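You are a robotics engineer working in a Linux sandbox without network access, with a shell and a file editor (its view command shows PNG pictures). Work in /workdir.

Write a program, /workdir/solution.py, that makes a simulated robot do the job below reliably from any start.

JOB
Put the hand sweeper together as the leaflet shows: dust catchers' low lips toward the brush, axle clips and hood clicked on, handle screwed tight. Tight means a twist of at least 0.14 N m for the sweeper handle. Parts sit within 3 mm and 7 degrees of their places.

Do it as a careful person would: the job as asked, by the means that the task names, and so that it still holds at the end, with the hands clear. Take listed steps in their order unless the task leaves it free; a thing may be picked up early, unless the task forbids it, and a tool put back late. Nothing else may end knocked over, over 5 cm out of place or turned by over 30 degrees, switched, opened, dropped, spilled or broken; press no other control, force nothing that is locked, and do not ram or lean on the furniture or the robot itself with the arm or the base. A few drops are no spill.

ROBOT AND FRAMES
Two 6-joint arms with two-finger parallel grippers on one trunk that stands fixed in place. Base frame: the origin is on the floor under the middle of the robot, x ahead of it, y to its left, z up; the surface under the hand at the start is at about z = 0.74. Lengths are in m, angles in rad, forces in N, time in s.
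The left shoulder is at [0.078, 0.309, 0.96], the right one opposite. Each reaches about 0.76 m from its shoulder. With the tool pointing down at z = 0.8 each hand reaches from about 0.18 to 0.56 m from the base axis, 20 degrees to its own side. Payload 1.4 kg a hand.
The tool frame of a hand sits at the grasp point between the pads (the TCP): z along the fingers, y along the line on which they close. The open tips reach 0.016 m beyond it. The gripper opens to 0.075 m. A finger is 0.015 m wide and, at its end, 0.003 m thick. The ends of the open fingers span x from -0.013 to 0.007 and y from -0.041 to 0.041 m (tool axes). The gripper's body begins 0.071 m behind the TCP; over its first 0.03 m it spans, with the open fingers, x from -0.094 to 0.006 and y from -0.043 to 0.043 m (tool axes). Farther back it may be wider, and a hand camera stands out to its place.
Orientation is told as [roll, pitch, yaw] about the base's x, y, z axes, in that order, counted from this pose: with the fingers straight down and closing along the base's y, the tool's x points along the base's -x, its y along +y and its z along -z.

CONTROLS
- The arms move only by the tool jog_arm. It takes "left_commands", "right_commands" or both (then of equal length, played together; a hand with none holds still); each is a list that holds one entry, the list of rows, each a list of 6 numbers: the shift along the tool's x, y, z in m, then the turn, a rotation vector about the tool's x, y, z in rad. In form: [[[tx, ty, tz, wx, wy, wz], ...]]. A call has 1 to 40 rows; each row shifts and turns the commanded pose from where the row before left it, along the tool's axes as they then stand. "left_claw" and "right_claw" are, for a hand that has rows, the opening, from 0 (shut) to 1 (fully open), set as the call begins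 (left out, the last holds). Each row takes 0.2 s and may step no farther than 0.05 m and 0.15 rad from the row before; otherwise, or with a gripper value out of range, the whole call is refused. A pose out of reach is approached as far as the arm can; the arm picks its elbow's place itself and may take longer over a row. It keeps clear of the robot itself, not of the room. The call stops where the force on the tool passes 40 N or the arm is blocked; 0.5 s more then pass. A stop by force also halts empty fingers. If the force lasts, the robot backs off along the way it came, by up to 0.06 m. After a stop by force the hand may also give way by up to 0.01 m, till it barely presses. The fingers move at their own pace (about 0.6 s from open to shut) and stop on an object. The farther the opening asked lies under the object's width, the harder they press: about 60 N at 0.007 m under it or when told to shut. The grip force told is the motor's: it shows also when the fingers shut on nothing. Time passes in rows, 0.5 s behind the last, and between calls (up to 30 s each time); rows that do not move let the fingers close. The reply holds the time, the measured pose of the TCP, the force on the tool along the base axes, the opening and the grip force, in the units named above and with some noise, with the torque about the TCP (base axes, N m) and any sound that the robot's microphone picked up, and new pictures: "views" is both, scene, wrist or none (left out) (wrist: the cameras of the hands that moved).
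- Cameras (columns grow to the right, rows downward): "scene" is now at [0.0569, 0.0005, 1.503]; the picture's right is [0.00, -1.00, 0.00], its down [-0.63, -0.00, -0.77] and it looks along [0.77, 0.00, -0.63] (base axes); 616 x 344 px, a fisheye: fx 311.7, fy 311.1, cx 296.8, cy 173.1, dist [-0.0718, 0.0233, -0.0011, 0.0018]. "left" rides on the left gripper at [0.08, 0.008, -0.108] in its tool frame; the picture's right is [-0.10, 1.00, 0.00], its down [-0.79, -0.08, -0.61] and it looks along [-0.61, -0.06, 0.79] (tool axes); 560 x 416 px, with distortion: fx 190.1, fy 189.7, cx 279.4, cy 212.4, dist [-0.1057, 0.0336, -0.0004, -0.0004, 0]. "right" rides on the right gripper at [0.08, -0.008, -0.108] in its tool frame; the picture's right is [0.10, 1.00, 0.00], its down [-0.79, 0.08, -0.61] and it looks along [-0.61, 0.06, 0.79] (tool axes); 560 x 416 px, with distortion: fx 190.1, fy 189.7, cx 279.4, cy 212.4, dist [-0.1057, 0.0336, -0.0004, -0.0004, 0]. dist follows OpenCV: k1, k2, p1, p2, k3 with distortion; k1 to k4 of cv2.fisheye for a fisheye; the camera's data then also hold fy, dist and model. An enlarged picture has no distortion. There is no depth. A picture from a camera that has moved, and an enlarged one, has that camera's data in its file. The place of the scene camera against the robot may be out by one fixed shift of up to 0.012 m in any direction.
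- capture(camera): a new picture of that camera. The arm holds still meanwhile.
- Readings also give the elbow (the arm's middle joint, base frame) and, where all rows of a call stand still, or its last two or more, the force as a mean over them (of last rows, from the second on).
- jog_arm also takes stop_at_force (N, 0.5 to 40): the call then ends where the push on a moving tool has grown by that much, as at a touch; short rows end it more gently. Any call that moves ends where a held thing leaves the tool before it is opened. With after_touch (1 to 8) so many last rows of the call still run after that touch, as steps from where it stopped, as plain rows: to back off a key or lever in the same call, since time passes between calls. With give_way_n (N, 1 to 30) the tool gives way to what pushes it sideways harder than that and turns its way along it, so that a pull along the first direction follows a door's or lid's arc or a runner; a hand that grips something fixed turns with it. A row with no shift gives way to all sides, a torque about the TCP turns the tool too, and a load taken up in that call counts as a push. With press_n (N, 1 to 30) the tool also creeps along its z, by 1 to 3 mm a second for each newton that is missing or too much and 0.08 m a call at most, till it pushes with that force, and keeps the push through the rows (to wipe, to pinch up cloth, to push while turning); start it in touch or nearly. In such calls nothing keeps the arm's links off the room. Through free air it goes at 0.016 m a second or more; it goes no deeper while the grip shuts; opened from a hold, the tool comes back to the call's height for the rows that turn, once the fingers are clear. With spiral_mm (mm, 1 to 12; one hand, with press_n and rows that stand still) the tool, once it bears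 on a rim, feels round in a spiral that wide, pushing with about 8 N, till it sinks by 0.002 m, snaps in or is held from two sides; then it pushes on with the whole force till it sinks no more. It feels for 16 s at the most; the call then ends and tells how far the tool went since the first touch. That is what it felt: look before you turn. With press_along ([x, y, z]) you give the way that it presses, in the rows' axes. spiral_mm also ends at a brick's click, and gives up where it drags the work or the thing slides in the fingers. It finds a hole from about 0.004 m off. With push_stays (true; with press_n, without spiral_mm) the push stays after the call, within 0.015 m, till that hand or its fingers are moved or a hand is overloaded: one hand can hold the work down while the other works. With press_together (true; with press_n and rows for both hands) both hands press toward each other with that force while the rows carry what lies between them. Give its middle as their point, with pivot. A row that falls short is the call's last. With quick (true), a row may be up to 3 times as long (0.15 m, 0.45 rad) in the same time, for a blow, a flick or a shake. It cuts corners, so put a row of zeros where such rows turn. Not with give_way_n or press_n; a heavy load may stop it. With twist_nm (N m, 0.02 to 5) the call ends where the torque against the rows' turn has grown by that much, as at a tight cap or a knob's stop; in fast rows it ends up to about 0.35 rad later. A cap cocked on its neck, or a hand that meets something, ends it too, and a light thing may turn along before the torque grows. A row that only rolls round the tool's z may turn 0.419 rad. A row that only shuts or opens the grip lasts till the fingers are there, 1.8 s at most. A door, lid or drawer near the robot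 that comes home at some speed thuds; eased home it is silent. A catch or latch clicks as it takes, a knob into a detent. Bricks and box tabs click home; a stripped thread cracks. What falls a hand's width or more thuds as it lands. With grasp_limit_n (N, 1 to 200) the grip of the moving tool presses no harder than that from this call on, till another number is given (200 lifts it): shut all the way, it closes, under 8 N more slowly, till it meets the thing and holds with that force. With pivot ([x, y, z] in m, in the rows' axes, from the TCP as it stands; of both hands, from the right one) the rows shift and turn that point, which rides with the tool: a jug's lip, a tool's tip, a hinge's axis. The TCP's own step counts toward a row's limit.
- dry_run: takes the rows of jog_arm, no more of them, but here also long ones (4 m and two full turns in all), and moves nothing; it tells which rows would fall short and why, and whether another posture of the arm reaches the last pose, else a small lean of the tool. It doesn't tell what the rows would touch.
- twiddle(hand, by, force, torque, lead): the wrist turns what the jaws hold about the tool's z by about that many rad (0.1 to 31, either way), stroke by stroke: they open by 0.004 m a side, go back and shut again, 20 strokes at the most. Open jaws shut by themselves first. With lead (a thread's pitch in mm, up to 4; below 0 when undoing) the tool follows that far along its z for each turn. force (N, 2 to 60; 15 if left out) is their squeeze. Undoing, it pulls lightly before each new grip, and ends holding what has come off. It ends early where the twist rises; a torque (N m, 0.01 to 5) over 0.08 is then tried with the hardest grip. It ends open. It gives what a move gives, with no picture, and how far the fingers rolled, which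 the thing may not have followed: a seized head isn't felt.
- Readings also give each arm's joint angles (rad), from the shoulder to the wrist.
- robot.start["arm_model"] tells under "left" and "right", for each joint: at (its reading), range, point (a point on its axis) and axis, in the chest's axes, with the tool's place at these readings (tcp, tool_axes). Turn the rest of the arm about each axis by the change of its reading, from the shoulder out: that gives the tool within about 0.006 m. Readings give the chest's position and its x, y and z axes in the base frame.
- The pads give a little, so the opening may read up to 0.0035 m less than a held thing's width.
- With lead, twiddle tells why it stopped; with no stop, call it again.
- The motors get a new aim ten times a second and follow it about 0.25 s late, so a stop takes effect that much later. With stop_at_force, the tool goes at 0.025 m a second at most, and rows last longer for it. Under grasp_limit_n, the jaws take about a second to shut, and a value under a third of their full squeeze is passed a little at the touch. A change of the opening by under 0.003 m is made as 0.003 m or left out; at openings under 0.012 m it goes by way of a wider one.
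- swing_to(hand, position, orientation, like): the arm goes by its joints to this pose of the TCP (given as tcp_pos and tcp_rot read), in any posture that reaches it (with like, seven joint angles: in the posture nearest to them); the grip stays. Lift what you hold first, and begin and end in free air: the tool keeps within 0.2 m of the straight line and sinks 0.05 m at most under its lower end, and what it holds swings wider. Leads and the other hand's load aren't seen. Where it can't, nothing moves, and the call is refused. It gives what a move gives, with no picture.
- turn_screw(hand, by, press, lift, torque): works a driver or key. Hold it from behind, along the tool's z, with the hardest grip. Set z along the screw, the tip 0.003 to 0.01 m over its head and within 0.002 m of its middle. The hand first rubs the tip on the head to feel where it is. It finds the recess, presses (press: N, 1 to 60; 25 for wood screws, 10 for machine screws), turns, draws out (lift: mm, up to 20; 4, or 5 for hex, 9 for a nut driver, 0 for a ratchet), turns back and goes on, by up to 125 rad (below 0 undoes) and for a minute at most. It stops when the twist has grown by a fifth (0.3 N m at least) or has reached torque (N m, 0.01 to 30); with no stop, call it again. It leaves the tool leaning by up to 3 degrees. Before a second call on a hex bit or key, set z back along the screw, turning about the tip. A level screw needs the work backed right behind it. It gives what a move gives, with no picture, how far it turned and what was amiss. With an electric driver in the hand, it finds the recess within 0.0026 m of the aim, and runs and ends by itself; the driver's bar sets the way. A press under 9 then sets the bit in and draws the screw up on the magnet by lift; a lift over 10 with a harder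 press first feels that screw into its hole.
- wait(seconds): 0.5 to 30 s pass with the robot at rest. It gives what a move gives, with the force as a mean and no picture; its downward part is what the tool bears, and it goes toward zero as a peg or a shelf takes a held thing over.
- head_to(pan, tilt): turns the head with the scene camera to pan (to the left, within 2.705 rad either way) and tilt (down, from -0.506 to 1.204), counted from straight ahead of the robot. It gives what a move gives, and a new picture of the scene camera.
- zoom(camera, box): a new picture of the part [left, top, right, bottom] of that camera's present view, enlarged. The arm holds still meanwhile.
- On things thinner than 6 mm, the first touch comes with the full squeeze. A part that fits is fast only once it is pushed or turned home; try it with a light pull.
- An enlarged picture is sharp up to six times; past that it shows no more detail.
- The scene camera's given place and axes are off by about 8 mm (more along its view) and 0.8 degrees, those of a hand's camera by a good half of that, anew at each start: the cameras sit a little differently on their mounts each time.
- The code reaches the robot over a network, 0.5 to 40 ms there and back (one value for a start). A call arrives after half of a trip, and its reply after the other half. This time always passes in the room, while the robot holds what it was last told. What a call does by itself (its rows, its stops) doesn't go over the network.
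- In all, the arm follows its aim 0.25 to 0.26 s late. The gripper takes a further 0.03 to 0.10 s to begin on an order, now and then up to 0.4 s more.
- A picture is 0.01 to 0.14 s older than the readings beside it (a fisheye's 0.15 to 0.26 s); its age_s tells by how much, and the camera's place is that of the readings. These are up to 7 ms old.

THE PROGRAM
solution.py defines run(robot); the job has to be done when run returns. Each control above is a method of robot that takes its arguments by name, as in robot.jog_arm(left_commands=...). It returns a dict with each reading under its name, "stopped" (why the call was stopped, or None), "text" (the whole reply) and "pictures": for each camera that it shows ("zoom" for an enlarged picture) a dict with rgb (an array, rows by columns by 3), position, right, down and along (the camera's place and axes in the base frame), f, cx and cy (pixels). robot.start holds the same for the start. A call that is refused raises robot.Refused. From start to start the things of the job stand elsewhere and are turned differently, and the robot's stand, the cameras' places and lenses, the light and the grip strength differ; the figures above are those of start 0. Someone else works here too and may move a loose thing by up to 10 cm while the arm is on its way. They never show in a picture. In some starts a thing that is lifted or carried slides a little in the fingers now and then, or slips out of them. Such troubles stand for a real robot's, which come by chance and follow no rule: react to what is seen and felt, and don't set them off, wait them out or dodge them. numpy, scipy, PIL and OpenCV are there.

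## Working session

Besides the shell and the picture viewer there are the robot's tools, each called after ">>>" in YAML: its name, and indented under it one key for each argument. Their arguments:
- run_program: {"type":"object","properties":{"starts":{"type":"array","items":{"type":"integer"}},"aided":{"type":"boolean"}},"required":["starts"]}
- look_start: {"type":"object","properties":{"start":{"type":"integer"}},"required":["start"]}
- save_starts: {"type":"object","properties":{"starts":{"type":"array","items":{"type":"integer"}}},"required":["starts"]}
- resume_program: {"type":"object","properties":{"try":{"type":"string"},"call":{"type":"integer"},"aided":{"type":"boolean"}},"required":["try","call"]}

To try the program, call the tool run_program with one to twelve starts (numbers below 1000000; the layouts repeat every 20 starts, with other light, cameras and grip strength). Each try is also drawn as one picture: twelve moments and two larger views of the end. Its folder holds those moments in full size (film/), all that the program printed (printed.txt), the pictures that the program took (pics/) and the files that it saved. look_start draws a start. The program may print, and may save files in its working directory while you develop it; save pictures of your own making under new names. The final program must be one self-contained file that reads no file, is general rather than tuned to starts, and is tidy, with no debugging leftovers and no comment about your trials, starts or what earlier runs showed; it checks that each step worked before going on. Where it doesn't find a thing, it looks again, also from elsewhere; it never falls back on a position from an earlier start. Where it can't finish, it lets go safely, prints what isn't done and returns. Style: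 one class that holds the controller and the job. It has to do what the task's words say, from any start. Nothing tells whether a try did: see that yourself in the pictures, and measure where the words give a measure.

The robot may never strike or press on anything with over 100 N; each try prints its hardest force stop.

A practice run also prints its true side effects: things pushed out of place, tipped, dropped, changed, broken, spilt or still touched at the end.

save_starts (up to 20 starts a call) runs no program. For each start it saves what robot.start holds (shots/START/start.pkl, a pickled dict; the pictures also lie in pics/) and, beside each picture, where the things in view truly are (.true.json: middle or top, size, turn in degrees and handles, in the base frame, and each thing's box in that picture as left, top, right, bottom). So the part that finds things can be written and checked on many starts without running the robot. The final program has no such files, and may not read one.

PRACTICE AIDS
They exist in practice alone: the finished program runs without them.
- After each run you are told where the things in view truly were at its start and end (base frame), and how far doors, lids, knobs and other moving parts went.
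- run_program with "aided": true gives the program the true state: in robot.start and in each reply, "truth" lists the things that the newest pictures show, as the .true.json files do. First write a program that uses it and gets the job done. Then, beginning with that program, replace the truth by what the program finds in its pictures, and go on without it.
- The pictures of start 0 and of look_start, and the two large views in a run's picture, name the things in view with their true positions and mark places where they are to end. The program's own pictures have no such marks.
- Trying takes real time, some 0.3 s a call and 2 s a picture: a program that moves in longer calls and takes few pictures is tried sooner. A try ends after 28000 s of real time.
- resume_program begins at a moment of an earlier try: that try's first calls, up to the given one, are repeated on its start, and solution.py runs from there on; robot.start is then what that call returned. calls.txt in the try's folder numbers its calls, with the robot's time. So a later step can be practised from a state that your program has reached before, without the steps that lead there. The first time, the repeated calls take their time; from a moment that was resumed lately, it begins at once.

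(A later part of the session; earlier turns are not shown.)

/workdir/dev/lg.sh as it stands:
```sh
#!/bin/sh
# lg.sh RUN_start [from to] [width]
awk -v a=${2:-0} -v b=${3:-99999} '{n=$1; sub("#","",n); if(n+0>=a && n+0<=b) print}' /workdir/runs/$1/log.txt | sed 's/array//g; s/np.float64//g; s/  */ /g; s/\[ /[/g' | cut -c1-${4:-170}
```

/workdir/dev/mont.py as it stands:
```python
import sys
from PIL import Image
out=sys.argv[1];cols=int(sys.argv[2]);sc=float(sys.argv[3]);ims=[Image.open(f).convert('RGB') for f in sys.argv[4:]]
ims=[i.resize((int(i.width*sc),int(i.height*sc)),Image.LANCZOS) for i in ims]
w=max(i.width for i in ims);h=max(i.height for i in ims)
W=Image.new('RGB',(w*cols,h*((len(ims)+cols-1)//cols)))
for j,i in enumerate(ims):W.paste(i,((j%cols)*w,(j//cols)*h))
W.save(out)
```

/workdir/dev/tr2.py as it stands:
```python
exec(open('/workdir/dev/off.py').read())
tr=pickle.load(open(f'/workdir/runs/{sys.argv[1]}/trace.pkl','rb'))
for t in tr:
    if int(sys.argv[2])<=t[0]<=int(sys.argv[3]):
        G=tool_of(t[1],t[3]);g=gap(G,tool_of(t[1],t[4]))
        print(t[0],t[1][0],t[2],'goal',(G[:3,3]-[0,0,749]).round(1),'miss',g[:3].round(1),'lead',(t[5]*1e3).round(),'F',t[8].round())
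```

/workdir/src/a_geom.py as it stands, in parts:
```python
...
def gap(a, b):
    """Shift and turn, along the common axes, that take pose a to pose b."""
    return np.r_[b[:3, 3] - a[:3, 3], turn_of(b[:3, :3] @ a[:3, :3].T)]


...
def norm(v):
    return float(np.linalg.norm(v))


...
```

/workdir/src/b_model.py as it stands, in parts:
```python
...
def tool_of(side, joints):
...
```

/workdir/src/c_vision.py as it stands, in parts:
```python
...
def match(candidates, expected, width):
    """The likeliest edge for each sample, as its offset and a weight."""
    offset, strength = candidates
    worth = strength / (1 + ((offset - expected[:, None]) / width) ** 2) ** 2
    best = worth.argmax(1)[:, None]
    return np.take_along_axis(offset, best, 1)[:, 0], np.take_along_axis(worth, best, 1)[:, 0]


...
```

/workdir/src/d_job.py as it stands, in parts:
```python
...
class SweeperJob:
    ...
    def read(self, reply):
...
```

```bash
cd /workdir && grep -h -A1 "PRESS from\|pressed" runs/033_start*/log.txt | grep "PRESS\|pressed\|stopped\|heard" | sed 's/array//g; s/  */ /g; s/\[ /[/g; s/\.0,/,/g; s/\.0\]/]/g' | cut -c1-330 | head -70
```

```text
#189 t267 PRESS from [1.82 81.59 28.74 -0.02 0.23 -179.88]
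 #190 jog_arm {'heard': 'snap'}
#191 t270 pressed [[-2, -0, 11], [0, -1, -1]] [1.26 81.5 29.49 -0.01 -0. -179.9 ]
#367 t532 PRESS from [2.17 -81.66 28.07 -0.24 -0.08 0.12]
 #368 jog_arm {'heard': 'snap'}
#369 t534 pressed [[3, -3, 14], [-3, 2, 1]] [2.02 -80.63 27.76 -0.08 -0.31 0.15]
#528 t779 PRESS from [0.74 0.36 23.85 -0.05 -0.24 0.09]
#531 t782 pressed [[-2, -0, 12], [1, -2, 18], [-2, -1, 6]] [-0.73 1.3 20.93 0.13 -0.01 0.12]
#531 t782 SETBACK the left arm stopped: stopped in row 2 (left hand): the arm was blocked; the commanded pose is now the measured one
#181 t278 PRESS from [1.62 81.53 29.47 -0.28 0.48 179.56]
 #182 jog_arm {'heard': 'snap'}
#183 t281 pressed [[-4, -0, 15], [-4, 0, 0]] [1.43 81.86 28.36 -0.38 0.25 179.7 ]
#226 t349 PRESS from [2.06 -80. 29.61 -0.05 0.39 -179.88]
#227 t350 pressed [[0, 1, 1]] [1.88 -80.58 27.24 -0.04 0.5 -179.91]
#227 t350 SETBACK the right arm stopped: stopped in row 3 (right hand): the arm was blocked; the commanded pose is now the measured one
#271 t399 PRESS from [-0.3 -82.16 23.73 0.31 -0.43 179.93]
#275 t403 pressed [[-3, -2, 10], [2, 2, 17], [0, -1, 21], [-1, -1, 5]] [-7.19 -81.37 9.79 -0.33 -2.31 179.55]
#275 t403 SETBACK the right arm stopped: stopped in row 2 (right hand): the arm was blocked; the commanded pose is now the measured one
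#303 t441 PRESS from [2.8 -78.38 24.02 -0.16 0.6 -179.8 ]
#309 t447 pressed [[-2, -2, 4], [-0, -2, 8], [-2, -2, 12], [2, -1, 19], [1, -0, 25], [1, -1, 5]] [-4.34 -71.79 -21.35 -1.96 -4.03 179.09]
#309 t447 SETBACK the right arm stopped: stopped in row 2 (right hand): the arm was blocked; the commanded pose is now the measured one
#197 t276 PRESS from [1.83 80.41 28.94 -0.19 -0.21 0.04]
 #199 jog_arm {'heard': 'snap'}
#200 t279 pressed [[-1, -0, 13], [2, -0, 17], [1, -1, 1]] [1.21 80.46 28.56 -0.18 -0.1 -0.06]
#243 t343 PRESS from [0.76 -81.38 28.92 -0.21 0.02 -180. ]
 #245 jog_arm {'heard': 'snap'}
#246 t346 pressed [[1, -0, 13], [0, -1, 18], [2, -2, -0]] [0.27 -81.53 28.65 -0.21 -0.15 179.8 ]
#252 t386 PRESS from [0.62 81.3 29.74 0.05 0.44 -0.07]
 #253 jog_arm {'heard': 'snap'}
#254 t388 pressed [[2, -1, 14], [-3, 0, 1]] [0.41 81.33 28.54 0.06 0.43 -0.08]
#305 t477 PRESS from [2.5 -81.12 28.5 0.11 0.14 -179.97]
 #306 jog_arm {'heard': 'snap'}
#307 t480 pressed [[-1, 1, 10], [2, -2, 1]] [2.46 -80.93 27.93 0.11 0.25 179.98]
#449 t659 PRESS from [-0.22 0.49 23.63 0.07 0.34 -0.04]
 #452 jog_arm {'heard': 'snap'}
#453 t663 pressed [[-0, -0, 14], [-2, 1, 19], [-2, 2, 25], [-1, -0, 2]] [-1.44 0.88 21.62 0.19 0.74 0.02]
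#209 t282 PRESS from [2.96 80.08 28.22 0.34 0.49 179.87]
#211 t285 pressed [[1, 1, 9], [-0, 0, 3]] [3.91 80.15 28.33 0.3 1.01 179.75]
#211 t285 SETBACK the left arm stopped: stopped in row 2 (left hand): the arm was blocked; the commanded pose is now the measured one
#242 t324 PRESS from [3.34 80.36 28.77 0.39 0.8 179.92]
#244 t327 pressed [[1, -0, 12], [-1, 0, 2]] [4.43 80.03 28.68 0.46 1.1 179.86]
#244 t327 SETBACK the left arm stopped: stopped in row 2 (left hand): the arm was blocked; the commanded pose is now the measured one
#256 t345 PRESS from [3.21 80.7 28.59 0.16 0.61 -179.99]
#258 t347 pressed [[2, -1, 11], [-0, -0, 3]] [4.3 80.13 28.8 0.31 1.08 179.87]
#258 t347 SETBACK the left arm stopped: stopped in row 2 (left hand): the arm was blocked; the commanded pose is now the measured one
#274 t368 PRESS from [3.65 80.65 28.87 0.1 0.81 -179.9 ]
#276 t370 pressed [[1, -1, 13], [-4, 0, 0]] [3.45 80.36 28.37 0.17 1.17 179.87]
#314 t433 PRESS from [1.04 -82.48 28.13 0.63 -0.1 179.98]
#316 t436 pressed [[2, -2, 13], [-4, 2, -0]] [0.8 -81.58 27.25 0.47 0.01 180. ]
#479 t663 PRESS from [-0.02 -0.45 23.34 -0.23 0.24 -0.05]
#484 t669 pressed [[-1, -1, 12], [-1, -1, 18], [-2, -0, 24], [2, -2, 28], [-4, 0, 0]] [-1.17 0.13 21.3 -0.04 0.65 -0.11]
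#185 t244 PRESS from [0.94 81.29 28.98 0.06 0.03 0.08]
 #186 jog_arm {'heard': 'snap'}
#187 t246 pressed [[1, -2, 11], [-4, 1, -0]] [0.28 81.76 28.47 0.18 0.15 0.03]
#212 t283 PRESS from [0.25 -80.86 28.57 -0.11 0.02 -0.16]
 #213 jog_arm {'heard': 'snap'}
#214 t285 pressed [[2, 2, 14], [0, -0, 0]] [0.19 -80.86 27.88 -0.05 -0.04 -0.06]
#359 t500 PRESS from [0.44 1. 23.29 0.23 -0.11 0.04]
 #362 jog_arm {'heard': 'snap'}
#363 t504 pressed [[2, -1, 12], [1, 0, 18], [1, -1, 24], [-1, -0, 1]] [0.73 1.74 22.44 0.34 -0.34 0.1 ]
#179 t274 PRESS from [0.31 81.16 29.27 0.32 -0.06 0.13]
 #180 jog_arm {'heard': 'snap'}
#181 t276 pressed [[2, 0, 15], [3, 1, -2]] [0.35 81.01 28.23 0.26 -0.18 0.19]
#209 t304 PRESS from [1.32 81.2 29.32 0.14 0.15 179.92]
 #210 jog_arm {'heard': 'snap'}
#211 t306 pressed [[3, 0, 13], [-1, 0, 0]] [0.8 81.47 28.33 0.08 0.15 179.93]
#252 t380 PRESS from [2.2 -81.11 29.31 0. 1.03 179.9 ]
 #253 jog_arm {'heard': 'snap'}
#254 t383 pressed [[2, 2, 13], [2, 2, 0]] [1.47 -81.07 28.56 -0.05 0.8 179.84]
#405 t580 PRESS from [0.5 -0.06 23.55 -0.14 -0.06 0.03]
```

```bash
cd /workdir && dev/lg.sh 033_start26 215 235 200; echo; dev/lg.sh 033_start37 168 182 200
```

```text
#218 t338 look right [(0.89, 764)] at [-79.4 -151.35 133.43] surprise [0.16 -0.29 -0.27 -0.11 -0.33 0.07]
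#218 t338 load [(0.86, 95)] in frame [-119.66 -133.07 112.54 -43. -30.25 179.9 ] by [1.45 1.42 -1.77 -0.89 -0.34 -0.98] op 5.0
#218 t338 plan axle clip (1.5, 'right', 'put', ([39.76, -81.16, 27.89, -0.02, 0.03, 179.9 ])) cpu 0.0
#220 t342 look right [(0.84, 497)] at [28.33 -81.15 83.16] surprise [-0.74 0.95 -1.06 0.23 -0.05 0.34]
#220 t342 load [(0.79, 115)] in frame [-1.34 -80.09 57.44 -0.17 0.41 -179.54] by [-0.09 -0.04 0.15 -0.14 -0.09 -0.01] op 5.0
#223 t344 look right [(0.85, 463)] at [27.35 -84.7 70.22] surprise [-0.03 -0.65 -0.15 -0.12 0.01 0.01]
#223 t344 frame [39.91 -0.18 -0.04 0.01 -0.03 -0.14]
#223 t344 load [(0.82, 120)] in frame [-2.45 -84.27 44.29 1.11 -0.21 -179.84] by [0.1 -0. -0.05 0. -0.01 -0.01] op 5.0
#226 t349 PRESS from [2.06 -80. 29.61 -0.05 0.39 -179.88]
 #227 jog_arm TEXT ['stops so far: 1']
 #227 jog_arm {'stopped': 'stopped in row 3 (right hand): the arm was blocked; the commanded pose is now the measured one', 'heard': 'snap', 'stops so far': 1, 'stopped in row 3 (right hand)': 'the ar
#227 t350 pressed [[0.0, 1.0, 1.0]] [1.88 -80.58 27.24 -0.04 0.5 -179.91]
#227 t350 SETBACK the right arm stopped: stopped in row 3 (right hand): the arm was blocked; the commanded pose is now the measured one
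#227 t350 == checkpoint recover
 #228 jog_arm TEXT ['stops so far: 1']
 #228 jog_arm {'stops so far': 1}
 #229 jog_arm TEXT ['stops so far: 1']
 #229 jog_arm {'stops so far': 1}
 #230 swing_to TEXT ['stops so far: 1']
 #230 swing_to {'stops so far': 1}
#230 t357 plan axle clip (1.8, 'right', 'put', ([39.71, -81.18, 27.93, -0.01, 0.03, 179.86])) cpu 0.0
 #231 jog_arm TEXT ['stops so far: 1']
 #231 jog_arm {'stops so far': 1}
#233 t363 look UNSURE right [(0.29, 526), (0.29, 520), (0.29, 519), (0.38, 520), (0.36, 528), (0.38, 518)] at [18.67 -90.64 69.25] surprise [-0.3 -0.03 0.27 -0.06 -0.07 0.13]
#233 t363 load [(0.85, 124)] in frame [-11.73 -91.05 42.89 3.03 -2.04 -179.75] by [0.53 -0.1 -0.02 -0.3 -0.68 -0.03] op 5.0
 #234 jog_arm TEXT ['stops so far: 1']
 #234 jog_arm {'stops so far': 1}
 #235 jog_arm TEXT ['stops so far: 1']
 #235 jog_arm {'stops so far': 1}

#168 t240 look left [(0.88, 533)] at [33.95 81.59 73.64] surprise [-0.36 -0. -0.33 -0.04 -0.05 0.05]
#168 t240 frame [39.93 -0.03 0.06 0.01 0.03 0.02]
#168 t240 load [(0.91, 130)] in frame [-2.1 81.45 47.55 -0.1 0.16 -179.8 ] by [-0.02 0.03 0.04 0.03 0.04 0.02] op 4.9
 #172 jog_arm {'heard': 'snap'}
#172 t245 PRESS from [0.06 81.02 28.18 -0.08 -0.16 179.79]
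 #178 jog_arm TEXT ['stops so far: 1']
 #178 jog_arm {'stopped': 'stopped in row 2 (left hand): the arm was blocked; the commanded pose is now the measured one', 'stops so far': 1, 'stopped in row 2 (left hand)': 'the arm was blocked; the 
#178 t250 pressed [[2.0, -0.0, 12.0], [-0.0, -0.0, 18.0], [1.0, -2.0, 24.0], [2.0, -1.0, 28.0], [2.0, -1.0, 33.0], [-0.0, -1.0, 4.0]] [0.02 82.71 27.86 -0.59 -0.2 -179.95]
#178 t250 SETBACK the left arm stopped: stopped in row 2 (left hand): the arm was blocked; the commanded pose is now the measured one
#178 t250 == checkpoint recover
 #179 jog_arm TEXT ['stops so far: 1']
 #179 jog_arm {'stops so far': 1}
 #180 jog_arm TEXT ['stops so far: 1']
 #180 jog_arm {'stops so far': 1}
 #181 swing_to TEXT ['stops so far: 1']
 #181 swing_to {'stops so far': 1}
#181 t256 plan axle clip (0.0, 'left', 'put', ([39.92, 80.97, 28.07, -0.01, -0.03, -179.98])) cpu 0.0
 #182 jog_arm TEXT ['stops so far: 1']
 #182 jog_arm {'stops so far': 1}
```

```bash
cd /workdir && cat > /tmp/pr.py <<'E'
exec(open('/workdir/dev/off.py').read())
import re
for d in sorted(glob.glob('runs/033_start*')+glob.glob('runs/028_start*')):
    log=open(d+'/log.txt').read().split('\n')
    tr=pickle.load(open(d+'/trace.pkl','rb'))
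    a=None
    for l in log:
        m=re.match(r'#(\d+) t\d+\s+PRESS',l)
        if m: a=int(m[1])
        m=re.match(r'#(\d+) t\d+\s+pressed',l)
        if m:
            b=int(m[1]); stop=any(f'#{b} jog_arm' in x and 'blocked' in x for x in log)
            T=[t for t in tr if a<t[0]<=b]
            if not stop: T=T[:-1]
            else:
                T=T[:-1]
            if not T: print(d[5:],b,'STOP at first');continue
            t=T[-1];g=gap(tool_of(t[1],t[7]),tool_of(t[1],t[4]))
            z=tool_of(t[1],t[4])[:3,2]
            print(d[5:],b,'STOP' if stop else '    ','n',len(T),'F',t[8][2].round(),'err mm',round(norm(g[:3])),'deg',round(norm(g[3:]),1),'dq',(t[7]-t[4]).round(2),'pitch',round(math.degrees(math.acos(-z[2]))), 'snap' if any(f'#{k} jog_arm' in x and 'snap' in x for k in range(a+1,b+1) for x in log) else '', 'EARLY' if any(f'#{k} jog_arm' in x and 'snap' in x for k in range(a-3,a+1) for x in log) else '')
E
python3 /tmp/pr.py
```

```text
028_start11 174      n 1 F 12.0 err mm 74 deg 13.0 dq [-0.    0.08  0.05  0.1  -0.02 -0.  ] pitch 28 snap 
028_start11 201      n 1 F 13.0 err mm 87 deg 14.4 dq [0.   0.09 0.05 0.11 0.02 0.  ] pitch 29 snap 
028_start11 411      n 3 F 24.0 err mm 107 deg 17.1 dq [ 0.    0.15  0.08  0.07 -0.02  0.  ] pitch 17 snap 
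028_start3 174      n 2 F 19.0 err mm 80 deg 14.4 dq [-0.    0.09  0.06  0.1  -0.   -0.  ] pitch 21 snap 
028_start3 226      n 1 F 14.0 err mm 82 deg 13.5 dq [ 0.    0.09  0.05  0.1   0.04 -0.  ] pitch 30 snap 
028_start3 353      n 3 F 22.0 err mm 81 deg 12.9 dq [ 0.    0.13  0.07  0.03  0.01 -0.  ] pitch 11 snap 
028_start4 180      n 1 F 11.0 err mm 48 deg 6.4 dq [ 0.    0.07  0.04 -0.    0.01 -0.  ] pitch 10 snap 
028_start4 229      n 2 F 18.0 err mm 94 deg 14.8 dq [-0.    0.11  0.07  0.07 -0.   -0.  ] pitch 19 snap 
028_start4 412      n 3 F 23.0 err mm 107 deg 18.2 dq [-0.    0.13  0.09  0.09 -0.   -0.  ] pitch 18 snap 
028_start5 178      n 1 F 12.0 err mm 48 deg 6.7 dq [0.   0.07 0.04 0.01 0.   0.  ] pitch 10 snap 
028_start5 219      n 1 F 12.0 err mm 68 deg 10.6 dq [-0.    0.08  0.05  0.05 -0.01  0.  ] pitch 20 snap 
028_start5 361      n 3 F 22.0 err mm 108 deg 18.6 dq [-0.    0.14  0.08  0.1  -0.02  0.  ] pitch 19 snap 
028_start6 205      n 1 F 14.0 err mm 53 deg 8.4 dq [ 0.    0.08  0.03  0.03 -0.01  0.  ] pitch 15 snap 
028_start6 236      n 1 F 11.0 err mm 97 deg 16.4 dq [0.   0.09 0.04 0.14 0.06 0.  ] pitch 38 snap 
028_start6 470      n 3 F 25.0 err mm 99 deg 15.6 dq [ 0.    0.15  0.07  0.05 -0.03  0.01] pitch 16 snap 
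028_start7 183      n 1 F 12.0 err mm 67 deg 11.5 dq [-0.    0.07  0.05  0.08 -0.02  0.  ] pitch 24 snap 
028_start7 217      n 2 F 20.0 err mm 112 deg 18.0 dq [-0.    0.13  0.06  0.12  0.05 -0.  ] pitch 25 snap 
028_start9 182      n 2 F 18.0 err mm 111 deg 20.5 dq [ 0.    0.1   0.06  0.19 -0.01  0.  ] pitch 30 snap 
028_start9 223      n 1 F 13.0 err mm 101 deg 17.0 dq [ 0.    0.1   0.04  0.15  0.06 -0.  ] pitch 40 snap 
033_start22 191      n 1 F 11.0 err mm 74 deg 12.4 dq [-0.    0.08  0.06  0.08 -0.   -0.  ] pitch 23 snap 
033_start22 369      n 1 F 14.0 err mm 96 deg 16.4 dq [ 0.    0.09  0.05  0.15 -0.02 -0.  ] pitch 34 snap 
033_start22 531 STOP n 2 F 18.0 err mm 126 deg 22.8 dq [ 0.    0.11  0.08  0.2  -0.02 -0.  ] pitch 33 snap 
033_start26 183      n 1 F 15.0 err mm 55 deg 8.4 dq [ 0.    0.07  0.05  0.03 -0.01  0.  ] pitch 15 snap 
033_start26 227 STOP at first
033_start26 275 STOP n 3 F 21.0 err mm 132 deg 22.5 dq [-0.    0.15  0.08  0.15  0.06  0.02] pitch 27  
033_start26 309 STOP n 5 F 25.0 err mm 111 deg 17.5 dq [0.01 0.16 0.08 0.05 0.08 0.01] pitch 18  
033_start27 200      n 2 F 17.0 err mm 97 deg 17.1 dq [ 0.    0.1   0.07  0.13 -0.01 -0.  ] pitch 24 snap 
033_start27 246      n 2 F 18.0 err mm 106 deg 17.4 dq [-0.    0.12  0.07  0.11 -0.02  0.  ] pitch 23 snap 
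033_start28 254      n 1 F 14.0 err mm 57 deg 9.3 dq [ 0.    0.08  0.04  0.05 -0.01  0.  ] pitch 17 snap 
033_start28 307      n 1 F 10.0 err mm 77 deg 13.0 dq [-0.    0.09  0.04  0.1  -0.04  0.01] pitch 28 snap 
033_start28 453      n 3 F 25.0 err mm 101 deg 16.0 dq [ 0.    0.14  0.08  0.06 -0.04  0.01] pitch 17 snap 
033_start29 211 STOP n 1 F 9.0 err mm 96 deg 17.7 dq [-0.    0.07  0.05  0.18 -0.01 -0.  ] pitch 41  
033_start29 244 STOP n 1 F 12.0 err mm 96 deg 17.7 dq [-0.    0.07  0.05  0.18 -0.01 -0.  ] pitch 41  
033_start29 258 STOP n 1 F 11.0 err mm 96 deg 17.6 dq [ 0.    0.07  0.05  0.18 -0.01 -0.  ] pitch 41  
033_start29 276      n 1 F 13.0 err mm 95 deg 17.9 dq [ 0.    0.07  0.04  0.2  -0.01 -0.  ] pitch 41 snap 
033_start29 316      n 1 F 13.0 err mm 83 deg 14.6 dq [ 0.    0.08  0.05  0.13 -0.02 -0.  ] pitch 31 snap 
033_start29 484      n 4 F 28.0 err mm 137 deg 24.9 dq [ 0.    0.15  0.11  0.17 -0.01 -0.  ] pitch 20 snap 
033_start30 187      n 1 F 11.0 err mm 42 deg 5.9 dq [ 0.    0.07  0.04 -0.    0.01 -0.  ] pitch 9 snap 
033_start30 214      n 1 F 14.0 err mm 65 deg 10.1 dq [ 0.    0.08  0.04  0.05  0.01 -0.  ] pitch 19 snap 
033_start30 363      n 3 F 24.0 err mm 80 deg 11.2 dq [ 0.    0.13  0.06 -0.    0.02 -0.  ] pitch 8 snap 
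033_start32 181      n 1 F 15.0 err mm 36 deg 4.3 dq [-0.    0.07  0.03 -0.02  0.    0.  ] pitch 6 snap 
033_start34 211      n 1 F 13.0 err mm 57 deg 9.3 dq [-0.    0.07  0.04  0.05 -0.   -0.  ] pitch 17 snap 
033_start34 254      n 1 F 13.0 err mm 100 deg 16.1 dq [0.   0.09 0.06 0.12 0.06 0.  ] pitch 39 snap 
033_start34 409      n 3 F 24.0 err mm 103 deg 17.2 dq [-0.    0.14  0.08  0.08 -0.01  0.  ] pitch 17 snap 
033_start35 167      n 2 F 17.0 err mm 64 deg 10.3 dq [ 0.    0.09  0.06  0.03  0.02 -0.  ] pitch 12 snap 
033_start35 234      n 1 F 12.0 err mm 72 deg 11.8 dq [ 0.    0.08  0.05  0.07  0.03 -0.  ] pitch 26 snap 
033_start35 423      n 4 F 27.0 err mm 125 deg 22.9 dq [ 0.    0.15  0.1   0.15  0.01 -0.01] pitch 18 snap 
033_start37 178 STOP n 5 F 33.0 err mm 105 deg 16.1 dq [ 0.    0.16  0.1   0.01  0.04 -0.01] pitch 9  EARLY
033_start37 228      n 8 F 35.0 err mm 86 deg 11.4 dq [-0.    0.16  0.1  -0.05  0.02  0.01] pitch 2  
033_start37 274      n 8 F 14.0 err mm 38 deg 6.6 dq [-0.    0.07  0.04  0.    0.03  0.01] pitch 4  
033_start37 320      n 8 F 4.0 err mm 7 deg 2.4 dq [ 0.    0.01 -0.    0.01 -0.03 -0.  ] pitch 9  
033_start37 366      n 8 F -4.0 err mm 8 deg 2.0 dq [ 0.    0.   -0.02  0.03 -0.03 -0.  ] pitch 11  
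033_start37 412      n 8 F -3.0 err mm 7 deg 1.2 dq [-0.   -0.   -0.02  0.03 -0.02  0.  ] pitch 6  
033_start37 458      n 8 F -4.0 err mm 8 deg 1.2 dq [ 0.    0.01 -0.04  0.03 -0.02 -0.  ] pitch 4  
033_start38 180      n 1 F 12.0 err mm 69 deg 11.1 dq [-0.    0.08  0.05  0.07 -0.    0.  ] pitch 20 snap 
033_start38 299      n 2 F 20.0 err mm 104 deg 16.2 dq [-0.    0.13  0.06  0.09 -0.01 -0.  ] pitch 19 snap 
```

```bash
cd /workdir && dev/lg.sh 033_start27 268 300 190 | grep -v "stops so far"; echo; dev/lg.sh 033_start35 372 400 190 | grep -v "stops so far"
```

```text
#269 t380 look left [(0.88, 595)] at [89.7 9.75 71.55] surprise [-0.69 -0.07 -0.53 0.06 -0.03 -0.14]
#269 t380 frame [39.93 -0.03 0.09 -0.02 -0.04 0.11]
#269 t380 load [(0.76, 255)] in frame [46.31 0.91 30.47 -0.23 -1.27 179.84] by [-0.03 0.31 0.07 0.31 0.08 -0.09] op 28.9
#274 t387 LET GO at [51.54 -0.48 4. 0.16 0.15 -179.98] F [0.2 0.3 1.4]
#278 t390 look left [(0.81, 835)] at [91.46 8.94 65.05] surprise [-0.91 -0.07 -1.08 0.06 0.17 -0.1 ]
#278 t390 seat dust catcher [(0.67, 184), (0.68, 184)]
#278 t390 == checkpoint dust catcher
#278 t390 plan dust catcher (0.1, 'left', 'put', ([-11.07, -0.13, 4.06, -0.02, -0.04, 0.11])) cpu 0.1
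#278 t390 PICK left dust catcher [-49.46 275.87 -0.73 0.2 -0.24 0.12] tool [0.21 -10.24 0.08]
 #279 jog_arm {'stopped': 'stopped in row 4 (left hand): the held thing left the tool; the commanded pose is now the measured one', 'stopped in row 4 (left hand)': 'the held thing left the t
#279 t393 SETBACK the left arm stopped: stopped in row 4 (left hand): the held thing left the tool; the commanded pose is now the measured one
#279 t393 == checkpoint recover
#282 t400 plan dust catcher (0.1, 'left', 'put', ([-11.07, -0.13, 4.06, -0.02, -0.04, 0.11])) cpu 0.1
#282 t400 PICK left dust catcher [-49.46 275.87 -0.73 0.2 -0.24 0.12] tool [0.21 -10.24 0.08]
#284 t402 look left [(0.92, 166)] at [-54.62 273.86 90.9 ] surprise [1.3 -0.9 1.77 -0.05 -0.44 -0.19]
#284 t402 find dust catcher [(0.85, 414), (0.83, 424), (0.85, 410), (0.82, 425), (0.51, 541), (0.39, 461), (0.39, 450)] [-50.39 275.54 -0.04 0.15 -0.24 0.14]
#286 t405 look left [(0.93, 83)] at [-60.29 272.63 67.95] surprise [0.09 -0.01 -0.01 -0.04 -0.06 0.09]
#286 t405 refit dust catcher [(0.85, 428)] [-50.49 275.55 -0.1 0.01 -0.26 -0.02] by [-0.11 0.01 -0.06 -0.14 -0.02 -0.16]
#288 t406 look left [(0.92, 75)] at [-61.59 273.9 66.47] surprise [-0.46 0.18 -0.11 0.01 0.04 0.11]
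#288 t406 refit dust catcher [(0.75, 495)] [-50.58 275.57 0.08 -0.02 -0.19 -0.08] by [-0.08 0.02 0.18 -0.02 0.07 -0.06]
#290 t407 look left [(0.93, 76)] at [-61.98 273.93 66.35] surprise [-0.51 -0.11 -0.14 -0.04 0.06 -0.03]
#290 t407 refit dust catcher [(0.81, 458)] [-50.27 275.62 -0.01 -0.07 -0.22 -0.12] by [0.3 0.05 -0.09 -0.05 -0.04 -0.04]
#291 t409 GRIP miss [3.79 -1.23 0.69 -0.09 0.78 -0.01]
#294 t412 look left [(0.91, 113)] at [-60.82 274.11 72.67] surprise [-0.79 -0.51 -0.98 -0.08 0.2 0.05]
#294 t412 load [(0.8, 490)] in frame [-89.04 274.14 29.83 0.06 -0.61 -0.2 ] by [0.95 0.19 1.61 0.43 -0.4 0.24] op 4.1
#294 t412 plan dust catcher (0.0, 'left', 'put', ([-11.07, -0.13, 4.06, -0.02, -0.04, 0.11])) cpu 0.0
#296 t417 look left [(0.81, 935)] at [-26.19 2.29 94.82] surprise [-1.35 0.74 -0.69 0.36 0.19 -0.09]
#296 t417 load [(0.84, 431)] in frame [-55.93 2.59 51.74 0.5 0.58 -0.2 ] by [-0.19 -0.12 0.08 -0.17 0.11 -0.07] op 4.1
#299 t420 look left [(0.79, 868)] at [-25.76 2.05 82.74] surprise [-0.6 -0.07 -0.06 -0.01 0.1 0.1 ]
#299 t420 frame [40.01 -0.05 0.09 -0.02 -0.05 0.1 ]
#299 t420 load [(0.93, 421)] in frame [-55.6 2.46 39.77 0.55 0.45 0.05] by [0. -0.01 0.1 -0.04 -0.16 -0.01] op 4.1

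#372 t572 LET GO at [-23.38 -0.03 16.41 0.31 -0.31 -0. ] F [0. 0.5 3.4]
#376 t576 look right [(0.77, 1086)] at [5.18 -3.87 70.12] surprise [-0.99 -0.58 -1.08 -0.11 0.1 0.12]
#376 t576 seat brush comb [(0.86, 193), (0.88, 192)]
#376 t576 == checkpoint brush comb
#376 t576 plan hood (0.1, 'left', 'put', ([39.01, -1.69, 21.96, 0.07, 0.2 , 0.19])) cpu 0.3
#376 t576 PICK left hood [71.91 275.47 0.2 0.27 -0.34 0.05] tool [0.27 -10.34 -0. ]
#379 t585 look left [(0.83, 156)] at [69.26 274.41 104.92] surprise [-0.75 0.35 3.24 0.11 -0.04 0.2 ]
#379 t585 find hood [(0.76, 336), (0.77, 336), (0.76, 336), (0.75, 336), (0.77, 336)] [70.16 273.61 0.99 0.68 0.62 0.35]
#381 t587 look left [(0.83, 151)] at [67.59 269.86 80.68] surprise [0.26 -0.72 -0.3 -0.13 -0.09 -0.02]
#381 t587 refit hood [(0.75, 318)] [70.25 273.47 1.53 0.93 0.51 0.43] by [0.09 -0.14 0.53 0.25 -0.11 0.08]
#382 t589 GRIP miss [0.28 -2.65 0.73 0.23 -0.16 -0.27]
 #384 jog_arm {'stopped': 'stopped in row 6 (left hand): the held thing left the tool; the commanded pose is now the measured one', 'stopped in row 6 (left hand)': 'the held thing left the t
#384 t592 SETBACK the left arm stopped: stopped in row 6 (left hand): the held thing left the tool; the commanded pose is now the measured one
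#384 t592 == checkpoint recover
#390 t598 spotted [('hood', ([71.02, 272.98, 0.1 , 0.62, 0.05, -0.87]))]
#390 t598 plan hood (0.1, 'left', 'put', ([39.01, -1.69, 21.96, 0.07, 0.2 , 0.19])) cpu 0.3
#390 t598 PICK left hood [71.02 272.98 0.1 0.62 0.05 -0.87] tool [0.66 -19.95 -1.09]
#392 t608 look left [(0.86, 155)] at [65.82 271.22 101.94] surprise [-0.74 1.04 -0.58 0.12 0.04 0.04]
#392 t608 find hood [(0.91, 317), (0.9, 316), (0.9, 317), (0.9, 316)] [70.53 273.15 0.9 0.55 0.47 -0.6 ]
#394 t610 look left [(0.87, 148)] at [65. 270.08 82.18] surprise [-0.11 -0.09 -0.1 -0.06 -0. -0.07]
#394 t610 refit hood [(0.89, 300)] [70.63 273.12 1.19 0.66 0.35 -0.55] by [0.09 -0.03 0.29 0.11 -0.12 0.05]
#395 t612 GRIP miss [-0.8 -2.15 -0.5 0.4 0.02 -0.21]
#398 t615 look left [(0.83, 134)] at [64.11 270.35 83.25] surprise [-1.26 -0.15 -1.69 0.04 0.12 -0.12]
#398 t615 load [(0.68, 273)] in frame [29.94 272.3 26.93 0.29 0.57 -0.62] by [0.18 -0.09 0.9 -0.12 -0.19 -0.13] op 27.6
#398 t615 plan hood (0.0, 'left', 'put', ([39.01, -1.69, 21.96, 0.07, 0.2 , 0.19])) cpu 0.2
#400 t620 look left [(0.79, 133)] at [31.64 -1.66 106.46] surprise [-0.63 1.13 0.41 -0.37 -0.1 -0.19]
#400 t620 load [(0.69, 231)] in frame [-3.34 0.15 50.26 0.13 0.33 0.1 ] by [0.02 0.1 -0.09 0.29 -0.07 0.12] op 27.6
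```

```bash
cd /workdir && dev/lg.sh 033_start35 425 480 190 | grep -v "stops so far"
```

```text
#427 t652 look left [(0.72, 466)] at [35.18 -2.47 104.09] surprise [0.43 -1.3 -1.31 -0.06 0.17 -0.06]
#427 t652 seat hood [(0.82, 299), (0.81, 299)]
#427 t652 == checkpoint hood
#427 t652 plan handle (0.0, 'right', 'put', ([39.22, -1.71, 73.06, 0.07, 0.2 , 0.11])) cpu 0.1
#427 t652 PICK right handle [125. -365. 4. 0. 0. 0.] tool [0. -55. 0.]
#431 t661 look UNSURE right [(0.95, 36), (0.92, 25)] at [103.16 -365.35 167.29] surprise [-0.94 -0.04 0.2 -0.04 0.05 0.05]
#431 t661 refit handle [(0.27, 94)] [125. -365. 4. 0. 0. 0.] by [0. 0. 0. 0. 0. 0.]
#431 t661 find handle [(0.27, 94), (0.88, 84), (0.26, 82), (0.19, 79), (0.87, 85), (0.01, 80)] [121.99 -372.88 0.88 -0.9 0.79 -0.01]
#433 t664 look right [(0.83, 137)] at [97.55 -369.96 86.38] surprise [-0.94 3.67 4.31 0.98 -0.46 -0.38]
#433 t664 refit handle [(0.8, 151)] [121.81 -366.13 3.98 -0.11 -0.34 0. ] by [-0.18 6.75 3.1 0.79 -1.13 0.01]
#435 t665 look right [(0.81, 146)] at [95.77 -366.18 84.91] surprise [-1.58 0.96 0.22 0.05 0. 0.06]
#435 t665 refit handle [(0.83, 147)] [122.38 -365.77 3.95 0.09 -0.66 0. ] by [0.56 0.36 -0.04 0.2 -0.32 0. ]
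#436 t668 GRIP miss [1.25 -1.76 0.23 0.21 -0.09 -0.42]
#440 t670 look right [(0.98, 57), (0.93, 102)] at [116.9 -367.96 101.05] surprise [-1.46 -1.11 -0.26 -0.06 0.16 -0.08]
#440 t670 load [(0.9, 79)] in frame [88.29 -365.66 34. 0.8 -3.2 0.1 ] by [5.14 0.85 -0.02 0.94 -2.15 0.08] op 26.1
#440 t670 plan handle (0.0, 'right', 'put', ([39.22, -1.71, 73.06, 0.07, 0.2 , 0.11])) cpu 0.1
#442 t677 look right [(0.79, 166)] at [29.93 -1.06 166.15] surprise [-1.59 -1.15 -2.6 -1.06 -0.13 0.01]
#442 t677 load [(0.79, 79)] in frame [-1.02 -0.39 97.93 -0.79 -0.63 -0.01] by [0.16 -0.22 -0.02 -0.22 0.07 0.02] op 26.0
#446 t679 look right [(0.78, 183)] at [31.2 -3.3 156.02] surprise [-0.34 -1.13 0.07 -0.04 0.05 -0.12]
#446 t679 frame [38.95 -1.62 -0.02 0.06 0.2 0.1 ]
#446 t679 load [(0.9, 79)] in frame [0.25 -2.14 87.71 -0.34 -0.51 -0.07] by [-0. -0.04 -0.05 -0.04 0.07 0. ] op 26.0
#448 t681 look right [(0.77, 185)] at [30.84 -2.69 155.88] surprise [-0.66 -1.02 0.64 -0.03 0.06 -0.05]
#448 t681 frame [38.98 -1.6 -0.04 0.07 0.21 0.07]
#448 t681 load [(0.9, 78)] in frame [-0.22 -1.12 87.51 -0. -0.41 0.02] by [0.02 -0.05 -0.06 -0.05 0.03 0.01] op 26.0
#450 t682 look right [(0.74, 185)] at [30.91 -2.11 155.25] surprise [-0.35 -0.51 0.5 0. 0.03 -0.12]
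#450 t682 frame [38.97 -1.61 -0.05 0.06 0.21 0.09]
#450 t682 load [(0.86, 78)] in frame [-0.2 -0.53 86.9 -0.01 -0.29 0.08] by [0.03 -0.04 0.02 -0.04 0.04 0.01] op 26.0
#455 t690 swing right -5 -30 twist 0.05 F [5. 6. 6.4] op 26.0 59.0
#455 t690 LET GO at [-2.26 -6.8 82.8 4.3 -3.3 -27.82] F [5. 6. 6.4]
 #458 jog_arm {'heard': 'thud'}
#459 t694 look right [(0.88, 243)] at [-18.23 -2.32 161.32] surprise [-1.79 0.21 -0.84 0.08 0.36 -0.17]
#459 t694 find handle [(0.1, 107), (0.0, 14), (0.04, 23), (0.17, 129), (0.1, 10), (0.0, 14)] None
#459 t694 seat handle [(0.1, 107), (0.0, 14), (0.04, 23), (0.17, 129)]
#459 t694 SETBACK the handle is not where it was
#459 t694 == checkpoint recover
#464 t702 spotted [('handle', ([138.5 , -133.63, 12.08, 88.66, 0.01, -91.55]))]
#464 t702 plan handle (32.8, 'right', 'pull', ([138.5 , -133.63, 12.08, 88.66, 0.01, -91.55])) cpu 0.3
#464 t702 PULL right handle [138.5 -133.63 12.08 88.66 0.01 -91.55] tool [25. 0. -59.06] [-36.86 -25.81 0. ]
#466 t711 look right [(0.94, 236)] at [66.43 -135.49 99.22] surprise [0.97 0.66 4.11 0.14 -0.55 -0.08]
#466 t711 find handle [(0.78, 105), (0.66, 95), (0.77, 105), (0.66, 97)] [138.64 -133.94 13.1 89.86 0.01 -91.5 ]
#468 t713 look right [(0.91, 205)] at [64.46 -136.83 64.88] surprise [-0.35 0.14 -0.12 0.25 -0.06 0.11]
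#468 t713 refit handle [(0.75, 111)] [138.54 -133.85 13.22 89.88 0.01 -91.51] by [-0.1 0.09 0.12 -0. -0.02 -0. ]
#473 t721 look right [(0.74, 328)] at [29.19 -167.26 76.77] surprise [0.06 -2.27 -0.2 -0.08 -0.01 -0.31]
#473 t721 find handle [(0.89, 145), (0.76, 142), (0.73, 141), (0.89, 146), (0.77, 144)] [119.69 -140.06 14.45 89.44 0.01 -91.56]
#473 t721 plan handle (32.8, 'right', 'pull', ([119.69, -140.06, 14.45, 89.44, 0.01, -91.56])) cpu 0.3
#473 t721 PULL right handle [119.69 -140.06 14.45 89.44 0.01 -91.56] tool [25. -0. -58.56] [-45. 0. 0.]
#475 t724 look right [(0.95, 264)] at [44.44 -142.89 86.48] surprise [-2.15 0.82 0.33 0.1 -0.04 0.44]
#475 t724 find handle [(0.86, 140), (0.84, 136), (0.87, 138), (0.81, 136)] [119.25 -139.8 11.06 86.32 0.07 -91.93]
#477 t726 look right [(1.0, 230)] at [50.56 -145.43 67.09] surprise [-0.13 -2.16 0.33 0.07 0. -0.13]
#477 t726 refit handle [(0.85, 156)] [119.8 -139.33 13.49 88.47 0.08 -91.6 ] by [0.55 0.46 2.43 -0.05 -2.15 0.33]
#479 t727 look right [(0.99, 226)] at [46.12 -143.84 59.47] surprise [-1.56 0.53 -0.24 0.06 0.1 0.09]
#479 t727 refit handle [(0.87, 160)] [119.66 -139.18 14.33 89.37 0.09 -91.42] by [-0.14 0.16 0.84 -0.02 -0.9 0.17]
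```

```bash
cd /workdir && python3 dev/tr2.py 033_start35 449 458; grep -h "LET GO at\| swing .* -5 -30" runs/0{28,33}_start*/log.txt | grep -B1 -A1 "swing" | grep -v "^--" | sed 's/array//g; s/  */ /g; s/\[ /[/g' | grep -A1 swing | cut -c1-150; python3 dev/mont.py /tmp/m.jpg 3 0.6 runs/033_start35/ov/0448.jpg runs/033_start35/ov/0450.jpg runs/033_start35/ov/0459.jpg
```

```text
449 r 1 goal [462.2  90.6 151.3] miss [-0.1  0.1 -2.6] lead [-6. -1. -0. -2.  8. -5.] F [-2. -3. -0.]
451 r 1 goal [462.1  90.4 150. ] miss [ 0.1  0.2 -1.2] lead [-6. -2.  3. -3.  8. -5.] F [2. 2. 1.]
452 r 4 goal [462.   90.4 140.2] miss [0.6 0.5 0.8] lead [-1. 10.  3. -3.  1.  0.] F [-1. -0.  1.]
453 r 3 goal [461.5  89.7 132.4] miss [ 1.6 -0.6  2.9] lead [-1. 10.  3. -3.  1.  0.] F [-5. -4.  0.]
454 r 1 goal [461.5  89.7 132.4] miss [ 1.3 -0.7  2.3] lead [-1. 10.  3. -3.  1.  0.] F [-3. -3.  3.]
455 r 13 goal [442.4  64.6 129.1] miss [11.8 17.1 18.4] lead [  7.  10. -13.  10.  -6.  -5.] F [5. 6. 6.]
456 r 1 goal [454.1  81.7 147.5] miss [ 0.8  4.2 -0.1] lead [0. 0. 0. 0. 0. 0.] F [3. 4. 0.]
457 r 2 goal [454.1  81.7 147.5] miss [ 1.7  7.3 -4.2] lead [0. 0. 0. 0. 0. 0.] F [ 2.  3. -0.]
458 r 9 goal [416.3  89.3 170.6] miss [ -2.5  -3.3 -10.1] lead [  7. -10. -13.  10.  -6.  -5.] F [-0. -4. -2.]
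#436 t636 swing right -5 -30 twist 0.07 F [-4.4 -6.3 0. ] op 26.1 52.5
#436 t636 LET GO at [1.88 -0.11 72.77 0.13 -0.71 -14.81] F [-4.4 -6.3 0. ]
--
#379 t528 swing right -5 -30 twist 0.08 F [-0.4 -4.4 2.1] op 26.1 56.1
#379 t528 LET GO at [-1.67 -1.69 77.36 1.81 -1.89 -13.56] F [-0.4 -4.4 2.1]
--
#442 t574 swing right -5 -30 twist 0.09 F [-1.5 -2.9 2.5] op 26.1 58.2
#442 t574 LET GO at [0.43 -0. 72.08 -0.1 -0.47 15.14] F [-1.5 -2.9 2.5]
--
#387 t512 swing right -5 -30 twist 0.02 F [-3.8 -6.1 0.8] op 26.0 55.6
#387 t512 LET GO at [-0.34 -0.37 73.92 0.04 -0.78 -0.02] F [-3.8 -6.1 0.8]
--
#508 t702 swing right -5 -30 twist 0.07 F [-3. -3.7 1.8] op 26.0 52.0
#508 t702 LET GO at [0.85 -1.74 73.67 -0.04 -0.49 15.09] F [-3. -3.7 1.8]
--
#490 t708 swing right -5 -30 twist 0.1 F [-2.9 -6.6 1.3] op 26.0 53.0
#490 t708 LET GO at [-2.53 -0.36 71.96 0.1 0.06 0.01] F [-2.9 -6.6 1.3]
--
#517 t715 swing right -5 -30 twist 0.11 F [-1. -1.9 2.1] op 25.9 57.3
#517 t715 LET GO at [0.53 -0.04 74.16 0.19 -0.48 14.79] F [-1. -1.9 2.1]
--
#396 t544 swing right -5 -30 twist 0.1 F [0.5 -0.5 3.8] op 26.1 55.9
#396 t544 LET GO at [-1.53 -7.35 80.41 3.26 -2.27 -28.18] F [0.5 -0.5 3.8]
--
#444 t626 swing right -5 -30 twist 0.1 F [-4.8 -6.1 1.6] op 26.0 53.9
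#444 t626 LET GO at [0.1 -1.51 73.85 -0.35 -0.52 14.53] F [-4.8 -6.1 1.6]
--
#455 t690 swing right -5 -30 twist 0.05 F [5. 6. 6.4] op 26.0 59.0
#455 t690 LET GO at [-2.26 -6.8 82.8 4.3 -3.3 -27.82] F [5. 6. 6.4]
```

View /tmp/m.jpg

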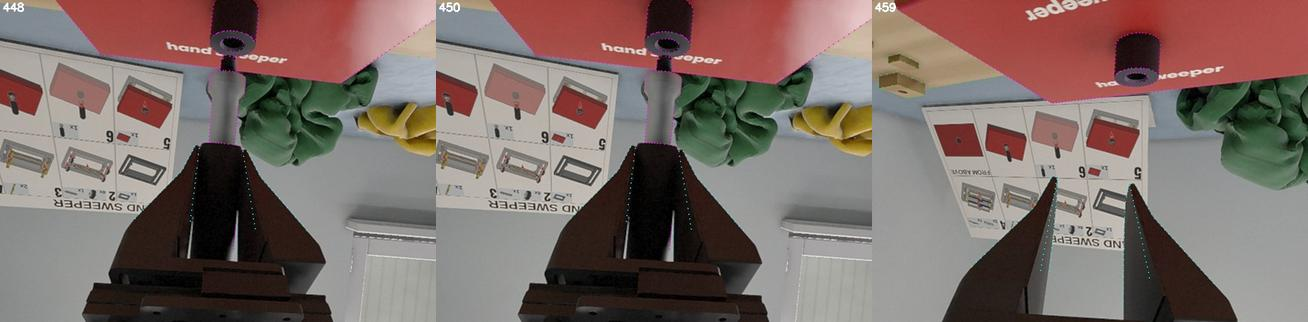

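```bash
cd /workdir && dev/lg.sh 033_start21 78 100 210 | grep -v "stops so far"; grep -h "seat " runs/033_start*/log.txt | sed 's/^#[0-9]* t[0-9]* *//' | awk '{k=$2; if($2=="axle"||$2=="dust"||$2=="brush")k=$3; s=$0; sub(/^[^(]*\(/,"",s); split(s,a,/[,)]/); v[k]=v[k] " " a[1] "/" a[2]+0} END{for(k in v)print k, v[k]}'
```

```text
#80 t115 look left [(0.78, 622)] at [66.31 -93.65 77.44] surprise [-0.19 0.17 -0.43 0.07 -0.01 -0.02]
#80 t115 frame [40.06 -0.04 -0.07 0. -0.01 -0.02]
#80 t115 load [(0.67, 67)] in frame [35.71 -93.42 56.14 0.59 -0.13 0.05] by [0.07 -0.03 0.01 -0. 0. -0.02] op 12.0
#88 t124 LET GO at [36.5 -94.57 24.01 0.02 -0.43 0.12] F [0.8 -0.9 3.7]
#92 t128 look left [(0.82, 691)] at [65.84 -93.94 65.35] surprise [-0.27 0.07 -0.67 0.04 0.12 0.13]
#92 t128 find wheel [(0.64, 49), (0.42, 52), (0.34, 72), (0.55, 47), (0.34, 48), (0.23, 130), (0.36, 71), (0.29, 77), (0.48, 79), (0.44, 40), (0.39, 60), (0.24, 136), (0.18, 86), (0.23, 73), (0.24, 166), (0.28,
#92 t128 seat wheel [(0.64, 49), (0.42, 52), (0.34, 72), (0.55, 47)]
#92 t128 SETBACK the wheel does not sit in its place
#92 t128 == checkpoint recover
#94 t138 plan wheel (4.7, 'left', 'put', ([76.03, -94.05, 23.94, 0. , -0.01, -0.02])) cpu 0.1
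#94 t138 plan wheel (2.4, 'left', 'put', ([76.03, -94.05, 23.94, 0. , -0.01, -0.02])) cpu 0.1
#94 t138 PICK left wheel [-110.5 -90. 20.5 0. 0. 0. ] tool [0. -30. 0.]
#96 t142 look left [(0.87, 928)] at [-119.12 -89.01 88.37] surprise [-0.54 -0.42 0.81 -0.06 -0.18 -0.13]
#96 t142 refit wheel [(0.78, 50)] [-110.47 -89.94 20.5 -0. -0. -0.01] by [0.03 0.06 -0. -0. -0. -0.01]
#96 t142 find wheel [(0.78, 50)] [-110.47 -89.94 20.5 -0. -0. -0.01]
#98 t144 look left [(0.89, 839)] at [-118.07 -90.09 67.59] surprise [-0.05 0.01 0.31 0.03 0.02 0.08]
#98 t144 refit wheel [(0.7, 64)] [-110.65 -89.91 20.5 -0.01 -0. -0.01] by [-0.18 0.03 0. -0.01 0. -0.01]
#99 t147 GRIP miss [0.93 -0.45 -0.04 0.04 0.1 -0.02]
clip  0.95/153 0.9/142 0.83/197 0.84/200 0.78/208 0.92/161 0.93/146 0.84/123 0.84/145 0.88/221 0.91/189 0.96/173 0.98/151 0.87/133 0.86/167 0.94/168 0.93/178 0.86/196
catcher  0.66/341 0.83/349 0.67/184 0.86/334 0.65/338 0.86/343 0.73/187 0.8/346 0.65/222 0.84/422 0.66/336 0.85/337 0.58/265 0.88/154 0.73/309 0.8/360
wheel  0.53/43 0.51/44 0.64/49 0.69/51 0.52/74 0.54/67 0.5/68 0.54/47 0.56/50 0.61/64 0.55/44 0.54/38 0.46/43 0.71/53 0.43/45 0.65/62 0.43/62 0.54/43 0.64/49 0.65/55 0.54/69 0.61/48 0.66/42 0.35/34 0.44/33 0.53/47 0.59/37 0.54/43 0.39/31 0.59/43 0.47/30 0.6/71 0.51/67 0.33/42 0.67/69 0.54/34 0.46/29 0.47/36 0.49/51 0.43/38 0.49/41 0.39/34 0.55/46 0.66/53 0.36/43 0.72/40 0.62/51
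comb  0.98/207 0.89/173 0.98/202 0.88/173 0.95/205 0.93/205 0.88/200 0.92/203 0.97/198 0.84/202 0.86/189 0.86/193 0.92/199
roller  0.73/98 0.72/119 0.65/105 0.74/120 0.71/95 0.67/116 0.67/83 0.73/118 0.67/110 0.77/128 0.66/70
hood  0.8/264 0.77/233 0.72/303 0.83/270 0.82/299
handle  0.78/156 0.84/153 0.87/131 0.82/148 0.1/107
```

```bash
cd /workdir && dev/lg.sh 033_start27 305 400 170 | grep -v "stops so far\|look\|frame \[" | head -60
```

```text
#305 t431 JIGGLE dust catcher [-54.48 2.28 33.11 0.42 0.51 0.07] -> [-50.28 2.86 32.69 0.72 -0.34 0.19] F [-3.5 0.1 2.5]
#305 t431 CAUGHT dust catcher
#322 t450 LET GO at [-51.51 0.25 4.43 0.24 0.35 0.1 ] F [1. -0.5 4.2]
#326 t453 seat dust catcher [(0.86, 334), (0.85, 334)]
#326 t453 == checkpoint dust catcher
#326 t453 plan brush comb (6.2, 'right', 'put', ([65.16, -0.08, 16.14, -0.01, -0.08, 0.06])) cpu 0.1
#326 t453 plan brush comb (6.2, 'right', 'put', ([65.16, -0.08, 16.14, -0.01, -0.08, 0.06])) cpu 0.1
#326 t453 PICK right brush comb [-55.1 -265.4 2. 0. 0. 0. ] tool [0. -48. 0.]
#329 t462 refit brush comb [(0.99, 189)] [-55.27 -265.28 2.1 -0.01 0.01 0.02] by [-0.17 0.12 0.1 -0.01 0.01 0.02]
#329 t462 find brush comb [(0.99, 189)] [-55.27 -265.28 2.1 -0.01 0.01 0.02]
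#331 t463 refit brush comb [(1.0, 196)] [-55.4 -265.35 2.15 -0. 0.01 0.04] by [-0.14 -0.06 0.05 0.01 -0. 0.02]
#332 t466 GRIP miss [-1.48 2.67 -0.36 -0.42 -0.35 -0.02]
#335 t469 plan brush comb (3.2, 'right', 'put', ([65.16, -0.08, 16.14, -0.01, -0.08, 0.06])) cpu 0.1
#353 t495 JIGGLE brush comb [27.49 3.09 32.04 0.85 -0.1 0.07] -> [27.94 2.76 33.56 1.05 -0.43 -0.11] F [-3.2 -3.1 0.5]
#353 t495 CAUGHT brush comb
#363 t510 JIGGLE brush comb [26.58 1.59 33.02 0.8 -0.51 0.13] -> [28.4 2.43 32.88 1. -0.96 -0.01] F [-1.8 -1. 0.9]
#363 t510 CAUGHT brush comb
#372 t525 JIGGLE brush comb [28.94 2.03 33.34 0.81 -0.53 0.04] -> [29.46 1.95 33.38 0.64 -0.43 -0.18] F [-2.8 -3.8 0.4]
#372 t525 CAUGHT brush comb
#384 t541 JIGGLE brush comb [26.16 2.64 32.85 1.02 -0.39 0.04] -> [26.32 3. 32.6 1.12 -0.5 0.15] F [-3.6 -3.3 0.5]
#384 t541 CAUGHT brush comb
```

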